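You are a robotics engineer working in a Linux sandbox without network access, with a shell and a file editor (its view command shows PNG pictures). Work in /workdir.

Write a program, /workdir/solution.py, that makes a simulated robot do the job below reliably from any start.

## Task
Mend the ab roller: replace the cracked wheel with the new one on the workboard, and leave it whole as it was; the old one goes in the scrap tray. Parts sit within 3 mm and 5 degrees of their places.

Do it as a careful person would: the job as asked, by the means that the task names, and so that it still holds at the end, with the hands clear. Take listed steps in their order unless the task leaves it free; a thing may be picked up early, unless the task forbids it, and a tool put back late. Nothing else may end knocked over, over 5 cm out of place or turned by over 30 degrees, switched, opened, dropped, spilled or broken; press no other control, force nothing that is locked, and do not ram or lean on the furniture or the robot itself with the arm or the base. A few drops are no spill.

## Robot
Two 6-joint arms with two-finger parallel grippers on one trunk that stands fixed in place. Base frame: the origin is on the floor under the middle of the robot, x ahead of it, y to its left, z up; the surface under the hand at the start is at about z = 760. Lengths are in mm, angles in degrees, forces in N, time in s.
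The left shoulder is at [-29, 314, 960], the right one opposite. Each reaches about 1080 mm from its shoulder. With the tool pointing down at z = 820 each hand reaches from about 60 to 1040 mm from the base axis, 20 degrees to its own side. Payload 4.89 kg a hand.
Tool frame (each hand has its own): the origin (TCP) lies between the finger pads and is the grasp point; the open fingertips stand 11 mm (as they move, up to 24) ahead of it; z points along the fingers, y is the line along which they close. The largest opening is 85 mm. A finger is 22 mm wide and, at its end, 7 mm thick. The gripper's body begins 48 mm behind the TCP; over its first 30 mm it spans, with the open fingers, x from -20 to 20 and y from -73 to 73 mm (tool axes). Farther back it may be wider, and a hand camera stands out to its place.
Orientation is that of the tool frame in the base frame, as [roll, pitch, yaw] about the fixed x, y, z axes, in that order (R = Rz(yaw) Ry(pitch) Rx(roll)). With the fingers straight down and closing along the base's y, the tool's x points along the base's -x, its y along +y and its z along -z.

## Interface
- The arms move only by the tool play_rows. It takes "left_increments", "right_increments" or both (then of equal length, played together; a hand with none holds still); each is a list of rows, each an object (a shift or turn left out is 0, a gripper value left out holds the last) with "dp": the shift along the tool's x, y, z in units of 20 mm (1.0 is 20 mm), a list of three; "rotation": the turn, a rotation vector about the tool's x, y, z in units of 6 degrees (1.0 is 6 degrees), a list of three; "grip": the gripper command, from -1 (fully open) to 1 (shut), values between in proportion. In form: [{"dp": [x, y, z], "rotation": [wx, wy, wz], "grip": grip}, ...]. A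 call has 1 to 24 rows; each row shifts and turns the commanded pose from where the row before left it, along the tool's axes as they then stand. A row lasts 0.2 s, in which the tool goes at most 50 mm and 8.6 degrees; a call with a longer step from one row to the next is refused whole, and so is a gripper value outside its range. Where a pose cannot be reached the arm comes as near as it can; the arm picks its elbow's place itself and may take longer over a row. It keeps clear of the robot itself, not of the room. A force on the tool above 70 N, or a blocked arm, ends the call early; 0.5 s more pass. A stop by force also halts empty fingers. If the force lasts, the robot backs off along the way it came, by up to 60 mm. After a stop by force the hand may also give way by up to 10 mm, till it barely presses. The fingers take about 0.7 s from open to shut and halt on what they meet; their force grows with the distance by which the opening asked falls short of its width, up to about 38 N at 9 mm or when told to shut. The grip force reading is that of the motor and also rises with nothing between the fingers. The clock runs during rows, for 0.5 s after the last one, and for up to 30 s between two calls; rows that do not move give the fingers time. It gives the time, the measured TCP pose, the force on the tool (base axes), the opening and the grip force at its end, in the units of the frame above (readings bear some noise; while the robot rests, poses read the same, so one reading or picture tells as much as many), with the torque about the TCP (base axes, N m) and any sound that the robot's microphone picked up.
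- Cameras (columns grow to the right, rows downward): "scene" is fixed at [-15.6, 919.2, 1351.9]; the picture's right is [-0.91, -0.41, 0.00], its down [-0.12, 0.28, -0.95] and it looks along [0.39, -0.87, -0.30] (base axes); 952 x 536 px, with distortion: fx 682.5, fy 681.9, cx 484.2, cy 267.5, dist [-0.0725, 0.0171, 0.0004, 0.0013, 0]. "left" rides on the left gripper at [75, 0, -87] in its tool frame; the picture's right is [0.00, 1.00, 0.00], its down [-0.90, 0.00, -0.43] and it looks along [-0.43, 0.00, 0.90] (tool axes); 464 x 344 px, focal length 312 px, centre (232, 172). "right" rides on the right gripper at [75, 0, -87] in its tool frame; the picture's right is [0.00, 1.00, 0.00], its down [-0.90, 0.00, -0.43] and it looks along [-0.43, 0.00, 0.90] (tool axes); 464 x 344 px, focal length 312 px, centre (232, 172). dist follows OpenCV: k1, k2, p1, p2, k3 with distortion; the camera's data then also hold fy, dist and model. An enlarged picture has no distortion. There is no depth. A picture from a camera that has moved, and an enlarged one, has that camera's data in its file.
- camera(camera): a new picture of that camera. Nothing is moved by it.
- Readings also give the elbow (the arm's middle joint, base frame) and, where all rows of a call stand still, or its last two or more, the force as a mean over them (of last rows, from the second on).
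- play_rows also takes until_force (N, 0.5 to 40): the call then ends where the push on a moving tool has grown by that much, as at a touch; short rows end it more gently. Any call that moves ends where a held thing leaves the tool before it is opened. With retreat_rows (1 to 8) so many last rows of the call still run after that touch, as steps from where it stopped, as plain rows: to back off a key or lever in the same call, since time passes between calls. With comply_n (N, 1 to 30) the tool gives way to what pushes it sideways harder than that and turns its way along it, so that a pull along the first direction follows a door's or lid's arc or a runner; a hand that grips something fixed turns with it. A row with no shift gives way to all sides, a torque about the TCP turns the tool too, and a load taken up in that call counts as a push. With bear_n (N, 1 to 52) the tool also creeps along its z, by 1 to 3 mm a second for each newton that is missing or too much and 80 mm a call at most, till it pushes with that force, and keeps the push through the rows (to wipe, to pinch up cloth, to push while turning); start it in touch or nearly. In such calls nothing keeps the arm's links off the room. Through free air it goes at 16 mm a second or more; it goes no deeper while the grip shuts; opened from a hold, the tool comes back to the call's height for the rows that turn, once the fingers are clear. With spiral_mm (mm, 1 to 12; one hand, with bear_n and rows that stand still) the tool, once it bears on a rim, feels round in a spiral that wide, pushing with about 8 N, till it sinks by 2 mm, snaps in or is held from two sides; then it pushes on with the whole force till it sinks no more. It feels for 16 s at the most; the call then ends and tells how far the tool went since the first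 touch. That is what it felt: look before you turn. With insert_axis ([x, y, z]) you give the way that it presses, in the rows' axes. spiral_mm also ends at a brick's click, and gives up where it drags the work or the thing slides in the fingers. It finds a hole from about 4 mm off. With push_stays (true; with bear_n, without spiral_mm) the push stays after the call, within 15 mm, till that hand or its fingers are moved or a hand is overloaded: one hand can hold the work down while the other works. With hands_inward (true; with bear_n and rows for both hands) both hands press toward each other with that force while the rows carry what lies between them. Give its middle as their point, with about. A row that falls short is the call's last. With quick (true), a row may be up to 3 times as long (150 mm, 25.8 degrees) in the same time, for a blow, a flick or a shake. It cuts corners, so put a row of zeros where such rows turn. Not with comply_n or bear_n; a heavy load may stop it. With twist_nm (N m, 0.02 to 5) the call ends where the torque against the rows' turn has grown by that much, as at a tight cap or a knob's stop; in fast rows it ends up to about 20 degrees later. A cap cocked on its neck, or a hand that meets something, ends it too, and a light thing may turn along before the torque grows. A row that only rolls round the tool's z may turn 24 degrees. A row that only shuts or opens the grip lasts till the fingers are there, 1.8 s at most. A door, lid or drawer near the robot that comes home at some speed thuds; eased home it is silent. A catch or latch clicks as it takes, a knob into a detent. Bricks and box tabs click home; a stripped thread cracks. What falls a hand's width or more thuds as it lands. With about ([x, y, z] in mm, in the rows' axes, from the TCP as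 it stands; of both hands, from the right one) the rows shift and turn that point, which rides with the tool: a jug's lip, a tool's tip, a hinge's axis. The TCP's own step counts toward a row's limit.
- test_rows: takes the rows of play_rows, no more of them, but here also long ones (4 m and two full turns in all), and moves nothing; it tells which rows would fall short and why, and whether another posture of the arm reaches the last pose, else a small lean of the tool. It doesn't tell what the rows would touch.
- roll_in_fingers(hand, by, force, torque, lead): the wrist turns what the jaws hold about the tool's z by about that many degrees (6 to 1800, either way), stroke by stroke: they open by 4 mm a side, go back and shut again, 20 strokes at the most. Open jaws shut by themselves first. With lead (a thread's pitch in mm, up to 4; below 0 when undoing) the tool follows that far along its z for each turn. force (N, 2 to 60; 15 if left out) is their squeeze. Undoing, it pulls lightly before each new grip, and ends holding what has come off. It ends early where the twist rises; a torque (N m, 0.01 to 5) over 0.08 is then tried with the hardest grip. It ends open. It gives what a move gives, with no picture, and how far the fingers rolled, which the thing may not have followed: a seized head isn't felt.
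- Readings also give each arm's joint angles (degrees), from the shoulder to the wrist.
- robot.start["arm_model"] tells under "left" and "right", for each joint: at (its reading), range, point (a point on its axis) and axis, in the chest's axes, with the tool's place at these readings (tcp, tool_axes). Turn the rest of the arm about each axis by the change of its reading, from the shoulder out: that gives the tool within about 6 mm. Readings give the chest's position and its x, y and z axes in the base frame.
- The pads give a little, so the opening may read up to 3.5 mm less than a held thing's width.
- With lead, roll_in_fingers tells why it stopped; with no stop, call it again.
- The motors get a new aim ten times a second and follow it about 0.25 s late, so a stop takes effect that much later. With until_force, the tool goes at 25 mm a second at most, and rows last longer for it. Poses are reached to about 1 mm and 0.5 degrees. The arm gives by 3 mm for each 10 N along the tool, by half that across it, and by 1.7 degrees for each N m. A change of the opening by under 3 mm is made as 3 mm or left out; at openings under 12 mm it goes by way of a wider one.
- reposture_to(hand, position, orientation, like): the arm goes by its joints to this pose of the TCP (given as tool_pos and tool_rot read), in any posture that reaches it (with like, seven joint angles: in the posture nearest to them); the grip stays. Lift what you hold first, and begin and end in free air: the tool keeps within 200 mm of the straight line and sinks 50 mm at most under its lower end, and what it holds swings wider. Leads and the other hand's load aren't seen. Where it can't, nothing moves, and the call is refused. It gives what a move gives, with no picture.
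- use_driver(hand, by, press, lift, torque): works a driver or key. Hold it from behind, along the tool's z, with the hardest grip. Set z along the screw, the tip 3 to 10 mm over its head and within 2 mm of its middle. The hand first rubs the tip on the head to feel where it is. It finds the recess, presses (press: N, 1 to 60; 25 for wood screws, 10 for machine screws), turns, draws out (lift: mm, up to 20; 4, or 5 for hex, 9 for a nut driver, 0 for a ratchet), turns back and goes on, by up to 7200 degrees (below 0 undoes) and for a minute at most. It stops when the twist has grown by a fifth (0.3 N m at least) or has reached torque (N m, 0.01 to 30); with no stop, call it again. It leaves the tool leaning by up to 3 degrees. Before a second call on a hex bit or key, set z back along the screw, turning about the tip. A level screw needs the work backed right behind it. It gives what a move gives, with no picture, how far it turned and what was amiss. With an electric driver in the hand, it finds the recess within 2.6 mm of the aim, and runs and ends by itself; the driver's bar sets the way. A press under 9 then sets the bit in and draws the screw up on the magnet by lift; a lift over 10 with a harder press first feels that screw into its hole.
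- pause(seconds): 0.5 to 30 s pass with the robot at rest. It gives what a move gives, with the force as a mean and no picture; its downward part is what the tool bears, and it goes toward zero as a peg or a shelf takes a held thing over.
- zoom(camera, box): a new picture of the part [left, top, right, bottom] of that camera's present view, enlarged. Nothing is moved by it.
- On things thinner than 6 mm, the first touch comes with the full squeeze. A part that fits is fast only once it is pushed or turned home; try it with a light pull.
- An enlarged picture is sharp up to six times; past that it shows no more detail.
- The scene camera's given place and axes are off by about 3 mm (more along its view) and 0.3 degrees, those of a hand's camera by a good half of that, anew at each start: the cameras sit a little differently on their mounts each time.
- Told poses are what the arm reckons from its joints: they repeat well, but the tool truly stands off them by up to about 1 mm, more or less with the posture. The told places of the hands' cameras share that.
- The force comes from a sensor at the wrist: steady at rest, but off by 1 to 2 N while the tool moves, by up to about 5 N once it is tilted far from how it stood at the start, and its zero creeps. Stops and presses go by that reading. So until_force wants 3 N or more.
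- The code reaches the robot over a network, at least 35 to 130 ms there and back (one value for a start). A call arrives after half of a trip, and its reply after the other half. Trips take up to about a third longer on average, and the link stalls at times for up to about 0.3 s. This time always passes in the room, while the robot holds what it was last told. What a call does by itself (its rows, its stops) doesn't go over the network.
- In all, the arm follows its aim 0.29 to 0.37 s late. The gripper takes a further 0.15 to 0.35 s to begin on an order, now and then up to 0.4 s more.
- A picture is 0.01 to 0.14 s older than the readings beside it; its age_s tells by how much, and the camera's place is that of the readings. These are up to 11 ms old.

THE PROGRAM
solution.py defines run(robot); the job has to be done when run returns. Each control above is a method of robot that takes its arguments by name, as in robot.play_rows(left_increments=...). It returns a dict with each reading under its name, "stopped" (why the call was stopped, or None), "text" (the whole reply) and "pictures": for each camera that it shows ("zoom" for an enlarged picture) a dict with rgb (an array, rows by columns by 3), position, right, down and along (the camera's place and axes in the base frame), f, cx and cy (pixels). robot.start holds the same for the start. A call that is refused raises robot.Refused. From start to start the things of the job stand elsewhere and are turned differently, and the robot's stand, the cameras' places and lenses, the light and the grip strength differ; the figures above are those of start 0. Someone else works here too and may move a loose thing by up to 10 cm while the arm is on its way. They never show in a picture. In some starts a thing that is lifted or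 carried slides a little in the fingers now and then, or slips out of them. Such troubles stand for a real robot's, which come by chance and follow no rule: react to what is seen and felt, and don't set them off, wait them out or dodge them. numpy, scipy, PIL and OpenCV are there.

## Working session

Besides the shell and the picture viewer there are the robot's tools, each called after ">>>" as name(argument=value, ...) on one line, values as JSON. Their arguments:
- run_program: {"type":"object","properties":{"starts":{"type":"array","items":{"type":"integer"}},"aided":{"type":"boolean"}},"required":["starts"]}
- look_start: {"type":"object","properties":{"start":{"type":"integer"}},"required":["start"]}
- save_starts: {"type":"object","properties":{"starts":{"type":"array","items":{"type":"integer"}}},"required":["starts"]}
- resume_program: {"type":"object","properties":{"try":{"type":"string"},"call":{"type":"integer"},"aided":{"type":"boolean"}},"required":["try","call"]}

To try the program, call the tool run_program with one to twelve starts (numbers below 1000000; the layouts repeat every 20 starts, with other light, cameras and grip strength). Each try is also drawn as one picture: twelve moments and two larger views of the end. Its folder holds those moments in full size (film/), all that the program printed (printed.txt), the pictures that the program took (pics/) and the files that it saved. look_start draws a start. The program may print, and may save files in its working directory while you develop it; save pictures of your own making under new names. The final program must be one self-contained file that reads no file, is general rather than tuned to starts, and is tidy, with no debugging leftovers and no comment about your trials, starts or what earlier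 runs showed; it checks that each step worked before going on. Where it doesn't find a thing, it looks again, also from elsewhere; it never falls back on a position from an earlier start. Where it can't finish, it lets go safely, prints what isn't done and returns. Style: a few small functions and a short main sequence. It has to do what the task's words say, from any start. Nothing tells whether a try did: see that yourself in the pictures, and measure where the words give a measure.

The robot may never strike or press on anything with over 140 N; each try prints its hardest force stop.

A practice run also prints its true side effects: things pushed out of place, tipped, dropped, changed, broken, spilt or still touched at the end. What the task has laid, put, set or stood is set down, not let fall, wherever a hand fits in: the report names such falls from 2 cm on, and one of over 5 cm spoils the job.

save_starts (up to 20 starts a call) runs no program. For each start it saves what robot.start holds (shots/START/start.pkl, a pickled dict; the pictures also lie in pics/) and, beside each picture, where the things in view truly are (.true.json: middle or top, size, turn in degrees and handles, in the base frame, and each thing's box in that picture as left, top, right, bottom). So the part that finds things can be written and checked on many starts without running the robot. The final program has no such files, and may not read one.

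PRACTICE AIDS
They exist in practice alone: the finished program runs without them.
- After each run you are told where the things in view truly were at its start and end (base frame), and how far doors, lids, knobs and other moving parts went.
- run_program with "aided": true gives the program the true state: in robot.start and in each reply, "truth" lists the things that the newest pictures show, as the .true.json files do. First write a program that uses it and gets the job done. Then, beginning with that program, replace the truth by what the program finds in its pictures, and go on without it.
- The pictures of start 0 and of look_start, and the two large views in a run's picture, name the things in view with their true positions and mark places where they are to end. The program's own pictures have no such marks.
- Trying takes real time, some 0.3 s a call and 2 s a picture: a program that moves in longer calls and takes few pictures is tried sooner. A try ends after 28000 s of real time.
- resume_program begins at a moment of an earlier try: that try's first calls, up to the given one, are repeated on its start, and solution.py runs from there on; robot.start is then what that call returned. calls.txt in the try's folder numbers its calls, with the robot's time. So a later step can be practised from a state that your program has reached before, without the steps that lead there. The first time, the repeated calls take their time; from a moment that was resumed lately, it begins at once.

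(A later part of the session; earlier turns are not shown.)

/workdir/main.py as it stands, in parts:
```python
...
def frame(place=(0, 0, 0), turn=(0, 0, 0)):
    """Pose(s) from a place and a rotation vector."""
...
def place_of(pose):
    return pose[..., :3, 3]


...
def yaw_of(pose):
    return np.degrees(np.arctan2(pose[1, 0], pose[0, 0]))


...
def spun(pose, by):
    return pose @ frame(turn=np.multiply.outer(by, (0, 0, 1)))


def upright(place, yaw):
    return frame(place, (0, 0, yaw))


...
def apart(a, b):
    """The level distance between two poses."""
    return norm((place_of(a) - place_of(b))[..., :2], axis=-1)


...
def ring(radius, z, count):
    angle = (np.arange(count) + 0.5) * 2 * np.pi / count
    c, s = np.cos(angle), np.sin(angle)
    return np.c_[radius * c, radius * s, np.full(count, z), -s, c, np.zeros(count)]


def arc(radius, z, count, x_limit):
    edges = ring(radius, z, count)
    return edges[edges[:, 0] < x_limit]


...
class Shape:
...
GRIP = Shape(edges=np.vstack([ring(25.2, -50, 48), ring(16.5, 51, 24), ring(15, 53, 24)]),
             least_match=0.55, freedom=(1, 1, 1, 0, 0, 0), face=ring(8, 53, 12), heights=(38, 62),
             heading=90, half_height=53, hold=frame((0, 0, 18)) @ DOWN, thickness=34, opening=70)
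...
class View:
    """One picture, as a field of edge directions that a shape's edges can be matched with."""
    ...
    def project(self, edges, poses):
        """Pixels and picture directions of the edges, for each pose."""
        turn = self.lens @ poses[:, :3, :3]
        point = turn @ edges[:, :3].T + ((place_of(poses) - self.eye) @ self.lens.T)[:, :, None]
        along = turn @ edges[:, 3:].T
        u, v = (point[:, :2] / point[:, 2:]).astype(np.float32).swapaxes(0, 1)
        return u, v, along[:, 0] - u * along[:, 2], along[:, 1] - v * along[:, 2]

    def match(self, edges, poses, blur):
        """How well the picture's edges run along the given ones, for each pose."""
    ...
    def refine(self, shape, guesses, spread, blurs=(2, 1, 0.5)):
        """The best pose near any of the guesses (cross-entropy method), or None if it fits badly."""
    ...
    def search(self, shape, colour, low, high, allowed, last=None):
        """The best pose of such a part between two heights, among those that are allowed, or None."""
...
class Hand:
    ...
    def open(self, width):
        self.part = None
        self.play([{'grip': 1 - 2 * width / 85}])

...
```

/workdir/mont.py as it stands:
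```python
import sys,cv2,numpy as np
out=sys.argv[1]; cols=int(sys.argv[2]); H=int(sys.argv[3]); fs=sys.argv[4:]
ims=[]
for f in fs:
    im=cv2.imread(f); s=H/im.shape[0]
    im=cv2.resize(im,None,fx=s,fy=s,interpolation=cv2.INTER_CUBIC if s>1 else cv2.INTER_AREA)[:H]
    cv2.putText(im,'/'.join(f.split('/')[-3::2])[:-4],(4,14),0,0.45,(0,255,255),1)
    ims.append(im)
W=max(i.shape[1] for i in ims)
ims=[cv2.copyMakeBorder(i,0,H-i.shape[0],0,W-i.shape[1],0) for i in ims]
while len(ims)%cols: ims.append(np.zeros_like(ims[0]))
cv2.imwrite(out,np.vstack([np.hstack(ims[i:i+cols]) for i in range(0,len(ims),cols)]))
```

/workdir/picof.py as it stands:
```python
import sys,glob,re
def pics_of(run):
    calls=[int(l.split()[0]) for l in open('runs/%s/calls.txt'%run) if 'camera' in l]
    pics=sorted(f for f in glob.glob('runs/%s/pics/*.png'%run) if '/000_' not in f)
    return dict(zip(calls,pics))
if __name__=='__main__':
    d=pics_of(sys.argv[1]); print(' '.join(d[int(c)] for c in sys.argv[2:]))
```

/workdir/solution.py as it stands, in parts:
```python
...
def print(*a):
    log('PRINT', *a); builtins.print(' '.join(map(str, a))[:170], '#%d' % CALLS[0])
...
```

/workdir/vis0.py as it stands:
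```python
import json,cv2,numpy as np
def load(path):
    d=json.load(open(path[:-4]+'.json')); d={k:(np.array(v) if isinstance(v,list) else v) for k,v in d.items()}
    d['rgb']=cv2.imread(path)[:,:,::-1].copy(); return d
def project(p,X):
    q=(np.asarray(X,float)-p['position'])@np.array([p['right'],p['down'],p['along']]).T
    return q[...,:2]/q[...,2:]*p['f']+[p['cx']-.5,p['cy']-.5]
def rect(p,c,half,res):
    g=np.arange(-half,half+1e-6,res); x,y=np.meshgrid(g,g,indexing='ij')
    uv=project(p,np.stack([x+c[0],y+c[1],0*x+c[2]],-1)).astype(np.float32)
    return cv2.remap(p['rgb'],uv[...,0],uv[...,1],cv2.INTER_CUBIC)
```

>>> run_program(starts=[56,58,60,63,64], aided=true)

```text
start 56: the program ran to its end; ended at 223 s after 111 calls; force stops 0; side effects: none; picture: runs/024_start56/film.png
truly, at the start (base frame, mm): wheel middle [625.0, -70.0, 814.0], turned -76.0 degrees; wheel middle [615.0, -255.0, 929.0], turned -90.0 degrees; roller grip middle [615.0, -255.0, 998.0], turned -90.0 degrees; cracked wheel middle [615.0, -255.0, 899.0], turned -90.0 degrees; scrap top [633.0, 122.0, 778.0], turned -90.0 degrees; roller axle middle [615.0, -255.0, 883.0], turned -90.0 degrees; grey latch tongue middle [773.0, -274.0, 904.0], turned to 0.0 degrees (shut 0.0, open 20.0); A-marked box front latch middle [783.0, -274.0, 911.0], turned to 165.0 degrees (shut 0.0, open 165.0); scrap tray middle [633.0, 122.0, 791.0], turned -90.0 degrees
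truly, at the end (base frame, mm): wheel middle [625.0, -70.0, 814.0], turned -76.0 degrees; wheel middle [616.0, -255.0, 929.0], turned -90.0 degrees; roller grip middle [623.0, -399.0, 795.0], turned 113.0 degrees; cracked wheel middle [615.0, -255.0, 899.0], turned -89.0 degrees; scrap top [633.0, 122.0, 778.0], turned -90.0 degrees; A-marked box front latch middle [783.0, -274.0, 911.0], turned to 165.0 degrees (shut 0.0, open 165.0); grey latch tongue middle [773.0, -274.0, 904.0], turned to 0.0 degrees (shut 0.0, open 20.0); roller axle middle [615.0, -255.0, 883.0], turned -89.0 degrees; A-marked box middle [923.0, -274.0, 848.0], turned 0.0 degrees; workboard middle [645.0, -115.0, 798.0], turned -90.0 degrees
truly, parts that move: grey latch tongue turns from 0 (shut) to 20 (open) degrees: 0 at the start, 0 to 0 on the way, 0 at the end; A-marked box front latch turns from 0 (shut) to 165 (open) degrees: 165 at the start, 165 to 165 on the way, 165 at the end; collar grip turns from 0 (shut) to 40 (open) degrees: -0 at the start, -0 to -0 on the way, -0 at the end; collar grip turns from 0 (shut) to 40 (open) degrees: -0 at the start, -0 to -0 on the way, -0 at the end; collar grip turns from 0 (shut) to 40 (open) degrees: -0 at the start, -0 to -0 on the way, -0 at the end
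ended something is in the way #104

start 58: the program ran to its end; ended at 161 s after 82 calls; force stops 0; side effects: none; picture: runs/024_start58/film.png
truly, at the start (base frame, mm): wheel middle [475.0, 30.0, 814.0], turned -76.0 degrees; wheel middle [465.0, -155.0, 929.0], turned -90.0 degrees; roller grip middle [465.0, -155.0, 998.0], turned -90.0 degrees; cracked wheel middle [465.0, -155.0, 899.0], turned -90.0 degrees; scrap top [483.0, 222.0, 778.0], turned -90.0 degrees; A-marked box front latch middle [633.0, -173.0, 911.0], turned to 165.0 degrees (shut 0.0, open 165.0); grey latch tongue middle [623.0, -173.0, 904.0], turned to 0.0 degrees (shut 0.0, open 20.0); roller axle middle [465.0, -155.0, 883.0], turned -90.0 degrees
truly, at the end (base frame, mm): wheel middle [475.0, 30.0, 814.0], turned -76.0 degrees; wheel middle [466.0, -156.0, 929.0], turned -90.0 degrees; roller grip middle [540.0, -460.0, 781.0], turned -68.0 degrees; cracked wheel middle [465.0, -156.0, 899.0], turned -90.0 degrees; scrap top [483.0, 222.0, 778.0], turned -90.0 degrees; A-marked box front latch middle [633.0, -173.0, 911.0], turned to 165.0 degrees (shut 0.0, open 165.0); grey latch tongue middle [623.0, -173.0, 904.0], turned to 0.0 degrees (shut 0.0, open 20.0); roller axle middle [465.0, -156.0, 883.0], turned -90.0 degrees; A-marked box middle [774.0, -173.0, 848.0], turned 0.0 degrees; workboard middle [495.0, -15.0, 798.0], turned -90.0 degrees; red gym shorts middle [502.0, 466.0, 790.0], its own corners (two of the hem, then the upper outer ends) [[458.0, 354.0, 785.0], [431.0, 468.0, 761.0], [578.0, 502.0, 762.0], [478.0, 332.0, 767.0]], the middle of its top edge [625.0, 432.0, 776.0], 19% lying open
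truly, parts that move: A-marked box front latch turns from 0 (shut) to 165 (open) degrees: 165 at the start, 165 to 165 on the way, 165 at the end; grey latch tongue turns from 0 (shut) to 20 (open) degrees: 0 at the start, 0 to 0 on the way, 0 at the end; grey latch tongue turns from 0 (shut) to 20 (open) degrees: 0 at the start, 0 to 0 on the way, 0 at the end; grey latch tongue turns from 0 (shut) to 20 (open) degrees: 0 at the start, 0 to 0 on the way, 0 at the end; collar grip turns from 0 (shut) to 40 (open) degrees: -0 at the start, -0 to -0 on the way, -0 at the end; collar grip turns from 0 (shut) to 40 (open) degrees: -0 at the start, -0 to -0 on the way, -0 at the end; collar grip turns from 0 (shut) to 40 (open) degrees: -0 at the start, -0 to -0 on the way, -0 at the end; collar grip turns from 0 (shut) to 40 (open) degrees: -0 at the start, -0 to -0 on the way, -0 at the end
Setback with the grip: it slipped out of the fingers #40
ended stopped in row 24 (right hand): the held thing left the tool; the commanded pose is now the measured one #75

start 60: the program ran to its end; ended at 645 s after 292 calls; force stops 0; side effects: none; picture: runs/024_start60/film.png
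truly, at the start (base frame, mm): wheel middle [475.0, -170.0, 814.0], turned -76.0 degrees; wheel middle [465.0, -355.0, 929.0], turned -90.0 degrees; roller grip middle [465.0, -355.0, 998.0], turned -90.0 degrees; cracked wheel middle [465.0, -355.0, 899.0], turned -90.0 degrees; scrap top [483.0, 22.0, 778.0], turned -90.0 degrees; roller axle middle [465.0, -355.0, 883.0], turned -90.0 degrees; A-marked box front latch middle [633.0, -374.0, 911.0], turned to 165.0 degrees (shut 0.0, open 165.0); grey latch tongue middle [623.0, -374.0, 904.0], turned to 0.0 degrees (shut 0.0, open 20.0); scrap tray middle [483.0, 22.0, 791.0], turned -90.0 degrees
truly, at the end (base frame, mm): wheel middle [475.0, -170.0, 814.0], turned -76.0 degrees; wheel middle [465.0, -356.0, 929.0], turned -90.0 degrees; roller grip middle [569.0, -508.0, 827.0], turned -116.0 degrees; cracked wheel middle [465.0, -356.0, 899.0], turned -90.0 degrees; scrap top [483.0, 22.0, 778.0], turned -90.0 degrees; A-marked box front latch middle [633.0, -374.0, 911.0], turned to 165.0 degrees (shut 0.0, open 165.0); grey latch tongue middle [623.0, -374.0, 904.0], turned to 0.0 degrees (shut 0.0, open 20.0); roller axle middle [465.0, -355.0, 883.0], turned -92.0 degrees; A-marked box middle [773.0, -374.0, 848.0], turned 0.0 degrees
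truly, parts that move: A-marked box front latch turns from 0 (shut) to 165 (open) degrees: 165 at the start, 165 to 165 on the way, 165 at the end; grey latch tongue turns from 0 (shut) to 20 (open) degrees: 0 at the start, 0 to 0 on the way, 0 at the end; collar grip turns from 0 (shut) to 40 (open) degrees: -0 at the start, -0 to -0 on the way, -0 at the end; collar grip turns from 0 (shut) to 40 (open) degrees: -0 at the start, -0 to -0 on the way, -0 at the end; collar grip turns from 0 (shut) to 40 (open) degrees: -0 at the start, -0 to -0 on the way, -0 at the end; collar grip turns from 0 (shut) to 40 (open) degrees: -0 at the start, -0 to -0 on the way, -0 at the end
stood [ 568.5 -504.4  825.8] y90.0 t0.0 [{'name': 'roller grip', 'centre': [569.0, -508.0, 827.0], 'size': [49.0, 49.0, 106.0], 'yaw': -116.0, 'tilt': 0, 'foot_top_z': [7 #292

start 63: the program ran to its end; ended at 222 s after 105 calls; force stops 0; side effects: none; picture: runs/024_start63/film.png
truly, at the start (base frame, mm): wheel middle [475.0, -20.0, 814.0], turned -76.0 degrees; wheel middle [465.0, -205.0, 929.0], turned -90.0 degrees; roller grip middle [465.0, -205.0, 998.0], turned -90.0 degrees; cracked wheel middle [465.0, -205.0, 899.0], turned -90.0 degrees; scrap top [483.0, 172.0, 778.0], turned -90.0 degrees; A-marked box front latch middle [633.0, -223.0, 911.0], turned to 165.0 degrees (shut 0.0, open 165.0); grey latch tongue middle [623.0, -223.0, 904.0], turned to 0.0 degrees (shut 0.0, open 20.0); roller axle middle [465.0, -205.0, 883.0], turned -90.0 degrees
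truly, at the end (base frame, mm): wheel middle [475.0, -20.0, 814.0], turned -76.0 degrees; wheel middle [466.0, -204.0, 929.0], turned -90.0 degrees; roller grip middle [532.0, -343.0, 795.0], turned 132.0 degrees; cracked wheel middle [466.0, -204.0, 899.0], turned -90.0 degrees; scrap top [483.0, 172.0, 778.0], turned -90.0 degrees; A-marked box front latch middle [633.0, -223.0, 911.0], turned to 165.0 degrees (shut 0.0, open 165.0); grey latch tongue middle [623.0, -223.0, 904.0], turned to 0.0 degrees (shut 0.0, open 20.0); roller axle middle [465.0, -205.0, 883.0], turned -90.0 degrees; A-marked box middle [774.0, -223.0, 848.0], turned 0.0 degrees; workboard middle [495.0, -65.0, 798.0], turned -90.0 degrees; red gym shorts middle [502.0, 416.0, 790.0], its own corners (two of the hem, then the upper outer ends) [[458.0, 304.0, 785.0], [431.0, 418.0, 761.0], [578.0, 452.0, 762.0], [478.0, 282.0, 767.0]], the middle of its top edge [625.0, 382.0, 776.0], 19% lying open
truly, parts that move: A-marked box front latch turns from 0 (shut) to 165 (open) degrees: 165 at the start, 165 to 165 on the way, 165 at the end; grey latch tongue turns from 0 (shut) to 20 (open) degrees: 0 at the start, 0 to 0 on the way, 0 at the end; collar grip turns from 0 (shut) to 40 (open) degrees: -0 at the start, -0 to -0 on the way, -0 at the end
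ended something is in the way #98

start 64: the program ran to its end; ended at 371 s after 186 calls; force stops 0; side effects: none; picture: runs/024_start64/film.png
truly, at the start (base frame, mm): wheel middle [575.0, -120.0, 814.0], turned -76.0 degrees; wheel middle [565.0, -305.0, 929.0], turned -90.0 degrees; roller grip middle [565.0, -305.0, 998.0], turned -90.0 degrees; cracked wheel middle [565.0, -305.0, 899.0], turned -90.0 degrees; scrap top [583.0, 72.0, 778.0], turned -90.0 degrees; roller axle middle [565.0, -305.0, 883.0], turned -90.0 degrees
truly, at the end (base frame, mm): wheel middle [575.0, -120.0, 814.0], turned -76.0 degrees; wheel middle [566.0, -305.0, 929.0], turned -90.0 degrees; roller grip middle [559.0, -463.0, 790.0], turned -164.0 degrees; cracked wheel middle [565.0, -305.0, 899.0], turned -90.0 degrees; scrap top [583.0, 72.0, 778.0], turned -90.0 degrees; A-marked box front latch middle [733.0, -323.0, 911.0], turned to 165.0 degrees (shut 0.0, open 165.0); grey latch tongue middle [723.0, -323.0, 904.0], turned to 0.0 degrees (shut 0.0, open 20.0); roller axle middle [565.0, -305.0, 883.0], turned -89.0 degrees; A-marked box middle [874.0, -323.0, 848.0], turned 0.0 degrees; workboard middle [595.0, -165.0, 798.0], turned -90.0 degrees
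truly, parts that move: A-marked box front latch turns from 0 (shut) to 165 (open) degrees: 165 at the start, 165 to 165 on the way, 165 at the end; grey latch tongue turns from 0 (shut) to 20 (open) degrees: 0 at the start, 0 to 0 on the way, 0 at the end; collar grip turns from 0 (shut) to 40 (open) degrees: -0 at the start, -0 to -0 on the way, -0 at the end; collar grip turns from 0 (shut) to 40 (open) degrees: -0 at the start, -0 to -0 on the way, -0 at the end; collar grip turns from 0 (shut) to 40 (open) degrees: -0 at the start, -0 to -0 on the way, -0 at the end; collar grip turns from 0 (shut) to 40 (open) degrees: -0 at the start, -0 to -0 on the way, -0 at the end; collar grip turns from 0 (shut) to 40 (open) degrees: -0 at the start, -0 to -0 on the way, -0 at the end
ended something is in the way #179
```

```bash
cd /workdir; cp main.py solution.py; for s in 56 63 64; do grep -B1 "PRINT ended" runs/024_start$s/log.txt | head -1 | cut -c1-130; done; grep -B12 "PRINT stood" runs/024_start60/log.txt | cut -c1-170
cat > lying.py <<'E'
import json,glob,os,pickle
from main import *
from picof import pics_of
from vis0 import load
def items():
    out=[]
    for f in sorted(glob.glob('runs/*/rec.json')):
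        run=f.split('/')[1]; pics=pics_of(run); rec=json.load(open(f))
        for r in rec:
            pose=np.array(r['pose']); t=r['truth']
            if not t: continue
            known=norm(place_of(pose)[:2]-t[0]['centre'][:2])<12
            pose[:3,3]=t[0]['centre']
            out.append(dict(pic=pics[r['call']],kind=r['kind'],pose=pose,tilt=t[0]['tilt'],tip=np.array(r['tip']),known=known))
    P=pics_of('022_start115')
    for c in (43,45,51,56,58,69,87,89): out.append(dict(pic=P[c],kind='far',pose=upright((719,-279,795),90),tilt=95,tip=np.array([615,-205,989.]),known=True))
    return out
if __name__=='__main__':
    I=items(); print(len(I),sum(i['known'] for i in I))
E
python3 lying.py
```

```text
  #104 r n7  {'until_force': 8} -> t211 [623.4, -398.4, 856.0] [179.7, -0.6, 113.4] F[-0.7, -0.3, 1.5] w60.3 stopped in row 7 (rig
  #98 r n7  {'until_force': 8} -> t211 [532.0, -342.1, 856.9] [180.0, -0.7, 120.7] F[0.0, -0.4, 1.6] w60.5 stopped in row 7 (right
  #179 r n9  {'until_force': 8} -> t360 [560.5, -463.2, 856.4] [179.4, -0.7, 105.1] F[0.4, 0.2, 0.5] w60.5 stopped in row 9 (right
  #282 r n11  {'until_force': 8} -> t622 [515.2, -656.4, 786.2] [-179.8, -45.1, 90.0] F[-0.6, -0.1, -0.5] w60.4 
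  #283 r n1 1.0  -> t624 [515.1, -656.3, 786.2] [-179.9, -45.1, 90.1] F[-0.3, -0.2, -0.2] w32.8 
  #284 r n4   -> t626 [514.5, -655.3, 926.0] [-179.9, -45.1, 90.1] F[-0.9, -1.1, -0.3] w32.8 
  #285 r n24   -> t632 [569.2, -515.2, 925.0] [-179.5, 50.0, -89.9] F[-0.9, -1.2, -1.1] w32.8 
  #286 r n11  {'until_force': 8} -> t635 [569.7, -515.3, 871.9] [180.0, 49.9, -90.0] F[-0.7, -0.5, -0.9] w32.8 
  #287 r n13  {'until_force': 5} -> t637 [568.9, -514.6, 840.1] [179.9, 50.0, -90.1] F[-1.2, -0.6, 1.0] w32.8 stopped in row 9 (right hand): the force on the tool changed
  #288 r n1 -0.41176470588235303  -> t639 [568.8, -514.6, 840.1] [179.9, 50.0, -90.1] F[-1.2, -1.0, -0.5] w59.6 
  #289 r n4   -> t641 [568.9, -515.4, 899.9] [-180.0, 49.9, -90.1] F[-1.0, -0.8, -1.0] w60.0 
  #290 r n6   -> t643 [568.9, -515.7, 1106.2] [-180.0, 49.9, -90.1] F[-1.2, -1.2, -1.3] w60.0 
  #291 r n7   -> t645 [569.5, -532.3, 1105.1] [179.8, 0.0, -89.7] F[-0.4, 0.5, 0.3] w60.0 
  #292 picture
    search grey [ 568.5 -504.4  825.8] y90.0 t0.0 s1.52 err [-0.5  3.6 -1.2] truth y-116.0 t0 0.7s
PRINT stood [ 568.5 -504.4  825.8] y90.0 t0.0 [{'name': 'roller grip', 'centre': [569.0, -508.0, 827.0], 'size': [49.0, 49.0, 106.0], 'yaw': -116.0, 'tilt': 0, 'foot_top_
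111 108
```

```bash
cd /workdir; cat > t16.py <<'E'
import sys,time
from lying import *
TOPPLED = frame(turn=(0, 95, 0))
def lying_edges(nside=24):
    sides=[(0,y,z,0,0,1) for y in (-17,17) for z in np.linspace(-42,48,nside)]
    e=np.vstack([sides,arc(25.2,-48,48,5),arc(25.2,-53,24,5),arc(16.5,51,24,5)])
    return (e.reshape(-1,3)@TOPPLED[:3,:3].T).reshape(-1,6)
LY=Shape(edges=lying_edges(),least_match=-9,freedom=(1,1,1,1,1,1),face=ring(8,17,12),postures=[(0,0,y) for y in range(0,360,15)],spins=range(-10,11),heights=(5,25),half_height=21)
def view(p,k):
    p=dict(p)
    if k: p['rgb']=cv2.morphologyEx(p['rgb'],cv2.MORPH_OPEN,cv2.getStructuringElement(cv2.MORPH_ELLIPSE,(k,k)))
    return View(p)
def draw(v,S,poses,cols):
    im=cv2.resize((255*(v.rgb[:,:,::-1]/255)**.6).astype(np.uint8),None,fx=2,fy=2,interpolation=cv2.INTER_CUBIC)
    for q,c in zip(poses,cols):
        if q is None: continue
        u,w,_,_=v.project(S.edges,q[None])
        for a,b in zip(u[0],w[0]): cv2.circle(im,(int(2*a+1),int(2*b+1)),1,c,-1)
    return im
if __name__=='__main__':
    I=[i for i in items() if i['known']]
    for n,i in enumerate(I[::5]):
        p=load(i['pic']); row=[]
        for k in (0,5,9):
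            v=view(p,k); q=v.refine(LY,[i['pose']],(2,2,3,8,3,2)); f=v.refine(LY,[spun(i['pose'],180)],(2,2,3,8,3,2))
            row.append('%.2f/%.2f'%(v.match(LY.edges,q[None],.5)[0],v.match(LY.edges,f[None],.5)[0]))
            if k==5: cv2.imwrite('pics/l%02d.png'%n,draw(v,LY,[q],[(0,0,255)])); e=place_of(q)-place_of(i['pose'])
        print(i['pic'][9:],i['kind'],i['pose'][2,3],*row,e.round(0))
E
python3 t16.py; python3 mont.py pics/m.png 3 420 pics/l0[0-8].png
```

```text
start55/pics/080_right.png far 781.0 0.60/0.46 0.62/0.48 0.50/0.48 [ 2. -0. -6.]
start55/pics/115_right.png far 795.0 1.58/1.18 1.53/1.07 1.43/1.06 [ 0.  3. -2.]
start55/pics/150_right.png mid 789.0 1.15/0.91 1.17/1.02 1.22/0.92 [ 2. -1.  9.]
start55/pics/182_right.png near 781.0 1.10/0.78 1.13/0.81 1.03/0.85 [-1. -3.  4.]
start55/pics/218_right.png fallen 790.0 1.63/1.37 1.48/1.31 1.37/1.34 [ -1.   8. -13.]
start56/pics/087_right.png mid 781.0 0.87/0.72 1.07/0.81 0.97/0.72 [-0. -3. -5.]
start56/pics/122_right.png near 795.0 1.64/1.12 1.22/1.15 1.62/1.13 [ 1. -1. -3.]
start60/pics/082_right.png far 781.0 0.50/0.45 0.58/0.57 0.50/0.48 [  3.   1. -18.]
start60/pics/120_right.png mid 790.0 1.58/1.27 1.58/1.25 1.53/1.37 [-1.  1.  3.]
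start60/pics/152_right.png near 781.0 0.77/0.49 0.86/0.57 0.86/0.50 [-1.  3. -0.]
start60/pics/209_right.png far 790.0 1.56/1.28 1.51/1.26 1.33/1.18 [0. 2. 5.]
start60/pics/240_right.png far 781.0 0.81/0.70 1.09/0.99 1.10/0.95 [ 5.  1. 15.]
start60/pics/273_right.png mid 781.0 1.08/0.77 1.19/0.92 1.16/0.99 [1. 0. 4.]
start60/pics/304_right.png near 790.0 1.74/1.23 1.72/1.21 1.71/1.20 [ 5. -1. -2.]
start63/pics/110_right.png far 795.0 1.66/1.34 1.64/1.33 1.55/1.37 [-1. -0. -2.]
start63/pics/129_right.png fallen 795.0 1.72/1.30 1.68/1.23 1.64/1.21 [ -4.   9. -15.]
start64/pics/084_right.png near 781.0 0.93/0.56 0.96/0.61 0.76/0.67 [-1. -1.  2.]
start64/pics/138_right.png far 781.0 0.26/0.09 0.30/0.19 0.15/0.11 [-12.  -7.  -1.]
start64/pics/171_right.png far 781.0 0.84/0.76 1.11/1.10 1.08/1.11 [-1.  0. -2.]
start64/pics/205_right.png mid 790.0 1.47/1.14 1.54/1.09 1.53/1.08 [ 1. -0.  2.]
start115/pics/055_right.png far 795.0 1.73/1.20 1.66/1.13 1.56/1.14 [-1.  2. -8.]
start115/pics/087_right.png far 795.0 1.64/1.36 1.62/1.21 1.46/1.21 [-1. -2. -1.]
```

View /workdir/pics/m.png

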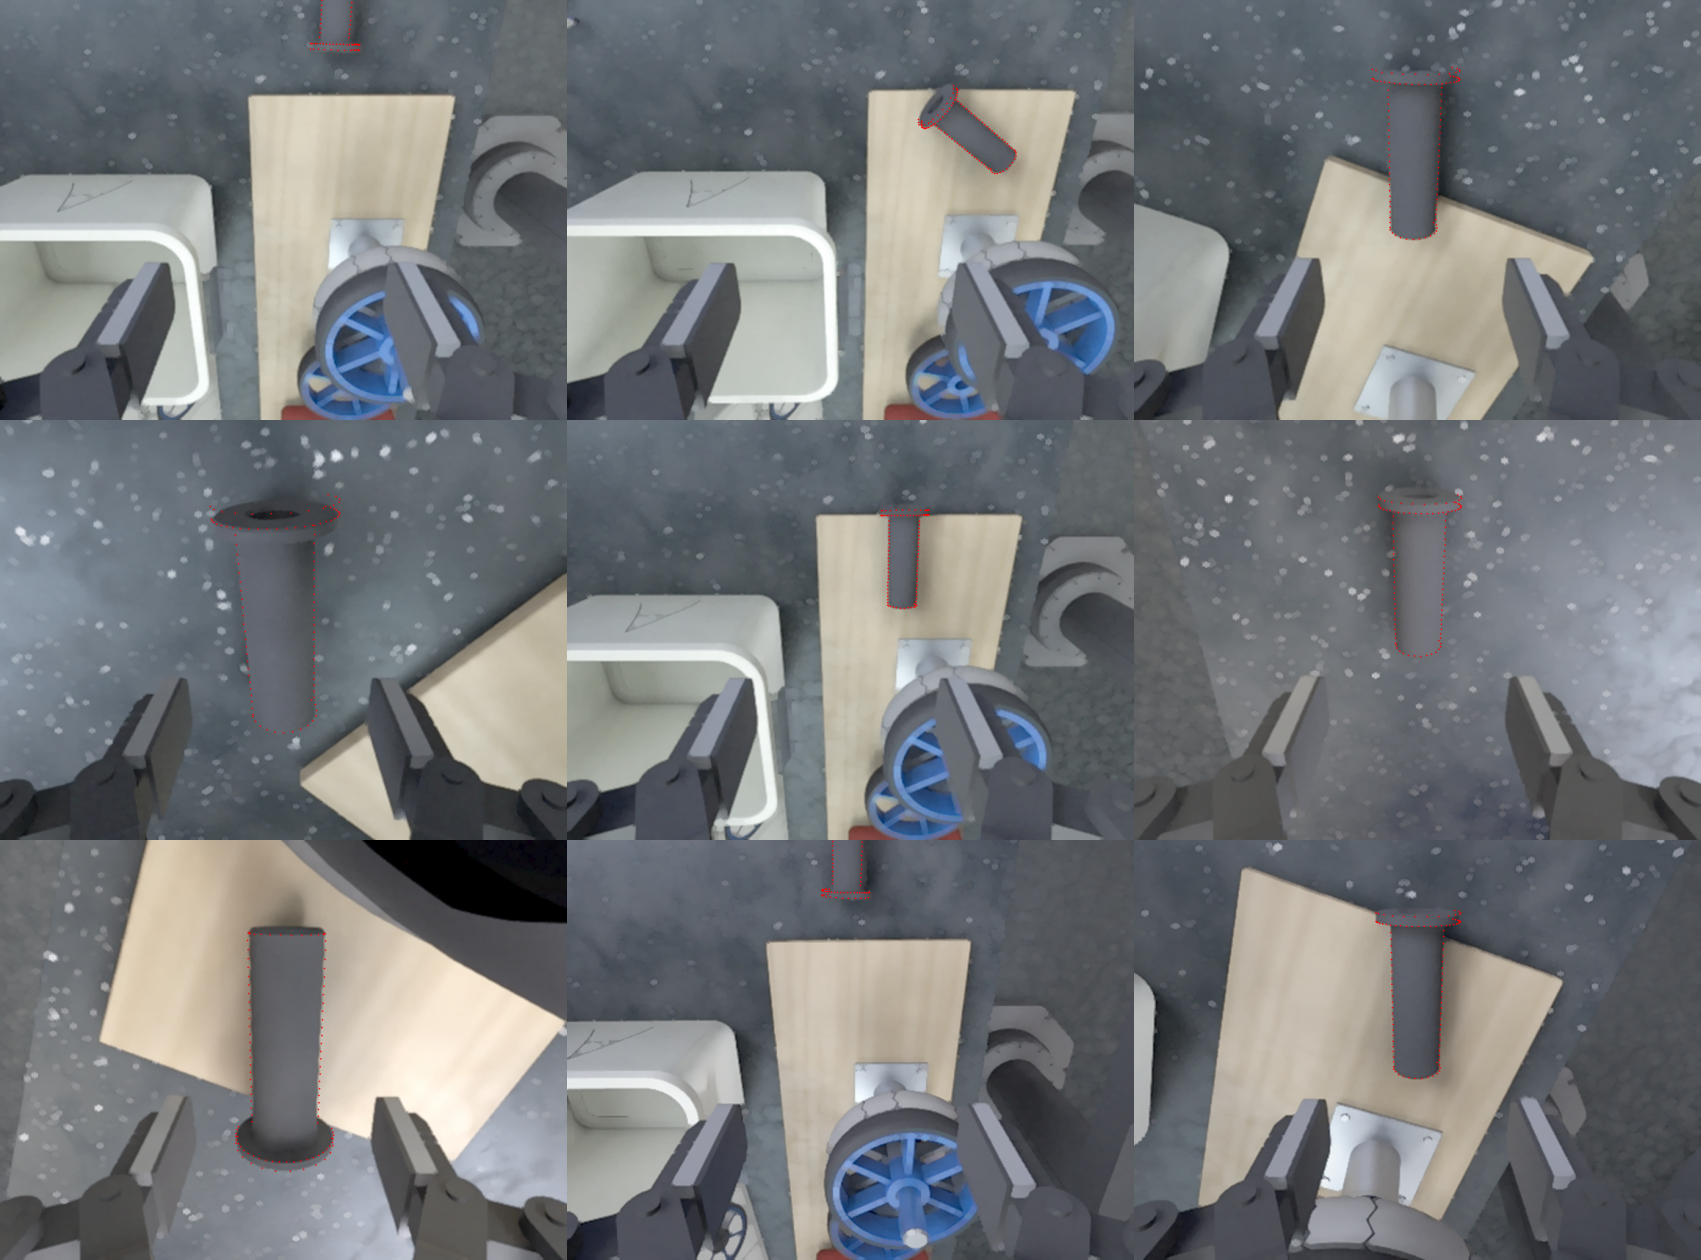

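```bash
cd /workdir; cat > t17.py <<'E'
import sys,time
from t16 import *
half=int(sys.argv[1]); I=[i for i in items() if i['known'] and i['kind'] in ('far','fallen')][half::2]
UP=replace(GRIP,least_match=-9); out=[]
for n,i in enumerate(I):
    p=load(i['pic']); v=view(p,0); tip=frame(i['tip']); board=i['tip'][2]-215; t=time.time()
    u,w,_,_=v.project(LY.edges,i['pose'][None]); vis=((u>0)&(u<463)&(w>0)&(w<343)).mean()
    sc=lambda S,q: -1 if q is None else v.match(S.edges,q[None],.5)[0]
    q=v.search(LY,'grey',board+7,board+28,lambda P:apart(P,tip)<450); t=time.time()-t
    f=v.search(LY,'grey',board+7,board+28,lambda P:(apart(P,tip)<450)&(apart(P,i['pose'])>70))
    g=v.search(UP,'grey',board+38,board+238,lambda P:(apart(P,tip)<450)&((place_of(P)[...,2]<board+62)|((apart(P,tip)<12)&(P[...,2,3]>tip[2,3]-110))))
    e='none' if q is None else '%s dyaw %.0f'%((place_of(q)-place_of(i['pose'])).round(0),yaw_of(inv(i['pose'])@q))
    print(half,n,i['pic'][9:-10],i['pose'][2,3],'vis %.1f best %.2f'%(vis,sc(LY,q)),e,'false %.2f upfalse %.2f'%(sc(LY,f),sc(UP,g)),'%.0fs'%t,flush=True)
    im=draw(v,LY,[q,f],[(0,255,0),(0,0,255)])
    if g is not None:
        u,w,_,_=v.project(UP.edges,g[None])
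        for a,b in zip(u[0],w[0]): cv2.circle(im,(int(2*a+1),int(2*b+1)),1,(0,255,255),-1)
    cv2.imwrite('pics/s%d_%02d.png'%(half,n),im)
E
export OMP_NUM_THREADS=1 OPENBLAS_NUM_THREADS=1; python3 t17.py 0 > o0.txt & python3 t17.py 1 > o1.txt; wait; cat o0.txt o1.txt
```

```text
0 0 start55/pics/080 781.0 vis 0.6 best 1.04 [183. 363.   4.] dyaw -4 false 1.04 upfalse 0.44 2s
0 1 start55/pics/113 795.0 vis 1.0 best 1.04 [191. 195.  22.] dyaw 123 false -1.00 upfalse 0.41 2s
0 2 start55/pics/144 789.0 vis 1.0 best 1.02 [149. 294.  -7.] dyaw 153 false 1.02 upfalse 0.50 2s
0 3 start55/pics/173 781.0 vis 0.4 best 0.79 [ 28. 477.  -6.] dyaw 44 false 0.91 upfalse 0.50 2s
0 4 start55/pics/202 790.0 vis 1.0 best 1.03 [180. 205.  16.] dyaw 174 false 1.04 upfalse 0.52 2s
0 5 start55/pics/218 790.0 vis 1.0 best 1.38 [ -1.   8. -13.] dyaw 180 false 0.80 upfalse -1.00 2s
0 6 start55/pics/223 790.0 vis 0.4 best 1.10 [ 77. 527.  -8.] dyaw 178 false 1.10 upfalse 0.51 2s
0 7 start56/pics/082 781.0 vis 1.0 best 1.07 [ 73. 156. -14.] dyaw 179 false -1.00 upfalse 0.51 2s
0 8 start56/pics/115 795.0 vis 1.0 best 1.19 [150. 357.  10.] dyaw -24 false 1.22 upfalse 0.48 2s
0 9 start56/pics/133 795.0 vis 1.0 best 1.37 [ -3.   9. -15.] dyaw -2 false 0.94 upfalse 0.51 2s
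0 10 start60/pics/080 781.0 vis 0.6 best 0.89 [-84. 372.  -6.] dyaw 121 false 0.89 upfalse -1.00 2s
0 11 start60/pics/114 790.0 vis 1.0 best 1.05 [108.   9.  -2.] dyaw -18 false 0.83 upfalse 0.49 2s
0 12 start60/pics/144 781.0 vis 0.3 best 0.87 [-218.  332.    5.] dyaw -82 false -1.00 upfalse 0.52 2s
0 13 start60/pics/177 781.0 vis 0.8 best -1.00 none false 0.88 upfalse 0.50 2s
0 14 start60/pics/209 790.0 vis 1.0 best 1.55 [0. 2. 6.] dyaw 1 false 1.15 upfalse 0.49 2s
0 15 start60/pics/237 781.0 vis 0.6 best 0.92 [138. 449.  27.] dyaw 168 false 0.92 upfalse 0.50 2s
0 16 start60/pics/266 781.0 vis 0.2 best 0.91 [-28. 394. -11.] dyaw -47 false -1.00 upfalse 0.51 2s
0 17 start60/pics/296 790.0 vis 1.0 best 1.36 [-1.  3.  1.] dyaw -180 false 0.81 upfalse 0.41 2s
0 18 start63/pics/075 781.0 vis 0.5 best -1.00 none false -1.00 upfalse 0.52 2s
0 19 start63/pics/110 795.0 vis 1.0 best 1.66 [-2.  1. -4.] dyaw -1 false 0.86 upfalse -1.00 2s
0 20 start63/pics/127 795.0 vis 1.0 best 1.65 [-2. -0. -1.] dyaw -1 false 1.00 upfalse -1.00 2s
0 21 start63/pics/131 795.0 vis 0.4 best 0.96 [-202.  314.  -16.] dyaw 90 false 0.96 upfalse -1.00 2s
0 22 start64/pics/077 781.0 vis 1.0 best 1.00 [ 77. 133.  34.] dyaw 178 false 1.04 upfalse 0.55 2s
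0 23 start64/pics/109 794.0 vis 1.0 best 1.31 [  2.   8. -13.] dyaw 2 false -1.00 upfalse 0.53 2s
0 24 start64/pics/140 781.0 vis 1.0 best 0.97 [ 27. 178.  -8.] dyaw 123 false 0.93 upfalse 0.37 2s
0 25 start64/pics/171 781.0 vis 1.0 best 0.90 [-13. 415.   1.] dyaw 91 false 0.94 upfalse 0.54 2s
0 26 start64/pics/201 790.0 vis 0.4 best 0.99 [115. 511.  22.] dyaw 162 false 1.00 upfalse 0.65 2s
0 27 start64/pics/218 790.0 vis 1.0 best 0.97 [127.  16.  -3.] dyaw -13 false 0.97 upfalse 0.45 2s
0 28 start115/pics/055 795.0 vis 1.0 best 1.73 [-1.  2. -8.] dyaw 3 false 0.89 upfalse -1.00 2s
0 29 start115/pics/065 795.0 vis 1.0 best 1.77 [-1. -0. -1.] dyaw -1 false 1.02 upfalse 0.34 2s
0 30 start115/pics/074 795.0 vis 1.0 best 1.72 [ -1.  11. -19.] dyaw 2 false 0.96 upfalse -1.00 2s
0 31 start115/pics/108 795.0 vis 1.0 best 1.53 [-0. -2. -1.] dyaw -1 false 0.88 upfalse -1.00 2s
1 0 start55/pics/082 781.0 vis 1.0 best 0.80 [-28. 249.   7.] dyaw -105 false 0.79 upfalse 0.44 2s
1 1 start55/pics/115 795.0 vis 1.0 best 1.07 [215. 194.  11.] dyaw 28 false 1.07 upfalse 0.45 2s
1 2 start55/pics/146 789.0 vis 1.0 best 1.10 [-146.  231.   -2.] dyaw 160 false 1.10 upfalse 0.51 2s
1 3 start55/pics/175 781.0 vis 1.0 best 0.93 [-1.  0.  2.] dyaw 1 false 0.87 upfalse -1.00 2s
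1 4 start55/pics/204 790.0 vis 1.0 best 0.75 [-17.   9.  -4.] dyaw 177 false -1.00 upfalse 0.49 2s
1 5 start55/pics/220 790.0 vis 1.0 best -1.00 none false 0.85 upfalse 0.42 2s
1 6 start56/pics/079 781.0 vis 0.6 best 1.25 [104. 494.  26.] dyaw -179 false 1.25 upfalse 0.55 2s
1 7 start56/pics/113 795.0 vis 1.0 best 1.24 [146. 327.  15.] dyaw -25 false 1.23 upfalse 0.52 2s
1 8 start56/pics/131 795.0 vis 1.0 best 1.24 [146. 346.  13.] dyaw -22 false 1.24 upfalse 0.43 2s
1 9 start56/pics/136 795.0 vis 0.4 best 1.25 [145. 364.  15.] dyaw -23 false 1.25 upfalse -1.00 2s
1 10 start60/pics/082 781.0 vis 0.6 best 1.05 [ 72. 145.   4.] dyaw -178 false 1.09 upfalse 0.53 2s
1 11 start60/pics/116 790.0 vis 1.0 best 1.15 [142. 247.  -7.] dyaw 163 false 1.12 upfalse 0.54 2s
1 12 start60/pics/146 781.0 vis 0.3 best -1.00 none false 1.03 upfalse 0.46 2s
1 13 start60/pics/179 781.0 vis 0.6 best 1.14 [ 20. 109.  24.] dyaw -157 false 1.12 upfalse -1.00 2s
1 14 start60/pics/211 790.0 vis 1.0 best 1.42 [-2.  3.  6.] dyaw -1 false 1.04 upfalse 0.50 2s
1 15 start60/pics/240 781.0 vis 1.0 best 1.17 [  1. 257.  13.] dyaw -160 false 1.17 upfalse 0.53 2s
1 16 start60/pics/268 781.0 vis 1.0 best 0.93 [-83. 268.  19.] dyaw -166 false 0.94 upfalse 0.44 2s
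1 17 start60/pics/298 790.0 vis 1.0 best 1.46 [-6.  0. 15.] dyaw -0 false 1.06 upfalse 0.49 2s
1 18 start63/pics/078 781.0 vis 1.0 best 0.93 [ 68. 129.  16.] dyaw -179 false 0.96 upfalse 0.45 2s
1 19 start63/pics/112 795.0 vis 1.0 best 1.57 [-1. -1.  1.] dyaw -1 false 0.85 upfalse -1.00 2s
1 20 start63/pics/129 795.0 vis 1.0 best 1.73 [ -3.   7. -11.] dyaw 0 false 0.95 upfalse 0.39 2s
1 21 start64/pics/075 781.0 vis 0.6 best 1.07 [ 71. 141.  22.] dyaw 179 false 1.07 upfalse 0.40 2s
1 22 start64/pics/107 794.0 vis 1.0 best 0.92 [-21. 246. -11.] dyaw 163 false 0.94 upfalse 0.47 3s
1 23 start64/pics/138 781.0 vis 0.2 best 0.92 [-128.  379.   17.] dyaw 62 false -1.00 upfalse 0.64 2s
1 24 start64/pics/169 781.0 vis 0.7 best 0.94 [-185.  328.   19.] dyaw 25 false 0.94 upfalse 0.44 3s
1 25 start64/pics/199 790.0 vis 1.0 best 1.51 [ -8.   7. -15.] dyaw -0 false 0.79 upfalse 0.45 2s
1 26 start64/pics/216 790.0 vis 1.0 best -1.00 none false -1.00 upfalse 0.49 2s
1 27 start64/pics/221 790.0 vis 0.3 best 0.95 [-123.  324.   18.] dyaw 105 false 1.08 upfalse -1.00 2s
1 28 start115/pics/057 795.0 vis 1.0 best 1.66 [ -1.   7. -10.] dyaw 2 false 0.88 upfalse 0.97 2s
1 29 start115/pics/071 795.0 vis 1.0 best 1.63 [-1.  0. -7.] dyaw -1 false 0.85 upfalse 0.58 2s
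1 30 start115/pics/087 795.0 vis 1.0 best 1.65 [-1. -2. -1.] dyaw 3 false 1.13 upfalse 0.46 2s
1 31 start115/pics/111 795.0 vis 1.0 best 1.71 [ -1.   7. -16.] dyaw 2 false 0.89 upfalse -1.00 2s
```

```bash
cd /workdir; cat > t18.py <<'E'
from t16 import *
I=[i for i in items() if i['known']]
body=np.array([(x,y,15,1,0,0) for x in range(-36,46,4) for y in (-9,-3,3,9)],float)
R=[]
for i in I:
    p=load(i['pic']); v=View(p)
    u,w,_,_=v.project(body,i['pose'][None])
    if not ((u>3)&(u<460)&(w>3)&(w<340)).all(): continue
    g=np.sqrt(p['rgb'].astype(np.float32)).mean(2); b=cv2.GaussianBlur(g,(0,0),.7)
    top=b-cv2.morphologyEx(b,cv2.MORPH_OPEN,np.ones((7,7)))
    grad=np.hypot(cv2.Sobel(b,-1,1,0),cv2.Sobel(b,-1,0,1))
    s=lambda f: cv2.remap(f,u,w,1)[0]
    R.append((np.median(s(b)),b.mean(),np.percentile(b,95),np.percentile(s(top),90),np.percentile(s(grad),50),np.percentile(s(grad),90)))
    if len(R)%5==0: print(i['pic'][9:-10],i['kind'],i['pose'][2,3],np.round(R[-1],2))
R=np.array(R); print(np.percentile(R,[0,50,100],axis=0).round(2), np.percentile(R[:,0]/R[:,1],[0,50,100]).round(2))
ims=[]
for i in [I[k] for k in (1,13,37,47,60,85,96,101,104)]:
    p=load(i['pic']); g=np.sqrt(p['rgb'].astype(np.float32)).mean(2); b=cv2.GaussianBlur(g,(0,0),.7)
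    grad=np.hypot(cv2.Sobel(b,-1,1,0),cv2.Sobel(b,-1,0,1))
    c=np.maximum(np.clip(cv2.GaussianBlur(grad,(0,0),1)/2-.4,0,1),np.clip(b-b.mean(),0,1))
    ims.append(np.uint8(255*c))
cv2.imwrite('pics/m.png',np.vstack([np.hstack(ims[k:k+3]) for k in (0,3,6)]))
E
python3 t18.py
```

```text
start55/pics/115 far 795.0 [ 7.2   9.26 13.07  0.1   0.63  1.44]
start55/pics/150 mid 789.0 [ 7.45  8.24 12.53  0.1   0.44  1.52]
start55/pics/202 far 790.0 [ 7.17  8.63 12.52  0.11  0.81  1.72]
start55/pics/220 fallen 790.0 [ 7.38  8.36 12.52  0.14  0.72  2.13]
start56/pics/115 far 795.0 [ 7.64 10.07 14.49  0.07  0.59  2.05]
start60/pics/087 mid 781.0 [ 7.35  7.41 10.8   0.07  0.51  1.96]
start60/pics/122 near 790.0 [ 6.3   8.1  11.92  0.09  0.35  0.66]
start60/pics/209 far 790.0 [ 7.08  8.48 12.67  0.1   0.58  2.44]
start60/pics/244 mid 781.0 [ 7.16  7.35 10.46  0.09  0.56  1.81]
start60/pics/296 far 790.0 [ 7.23  8.38 12.4   0.1   0.55  1.03]
start63/pics/083 mid 781.0 [ 8.3   8.52 12.25  0.15  0.64  1.62]
start63/pics/119 near 795.0 [ 7.1   9.66 12.86  0.13  0.53  0.9 ]
start64/pics/084 near 781.0 [ 8.49  8.61 13.48  0.15  0.46  0.91]
start64/pics/140 far 781.0 [ 8.26  8.92 13.43  0.15  0.68  1.34]
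start64/pics/175 mid 781.0 [ 8.05  8.94 13.32  0.15  0.57  1.32]
start64/pics/216 fallen 790.0 [ 7.44  9.16 13.36  0.14  0.67  1.27]
start115/pics/071 far 795.0 [ 7.48  9.38 13.14  0.12  0.72  1.57]
[[ 6.3   6.8   9.76  0.04  0.24  0.44]
 [ 7.46  8.74 12.78  0.11  0.59  1.39]
 [ 8.54 10.44 14.81  0.2   1.03 10.96]] [0.73 0.86 1.03]
```

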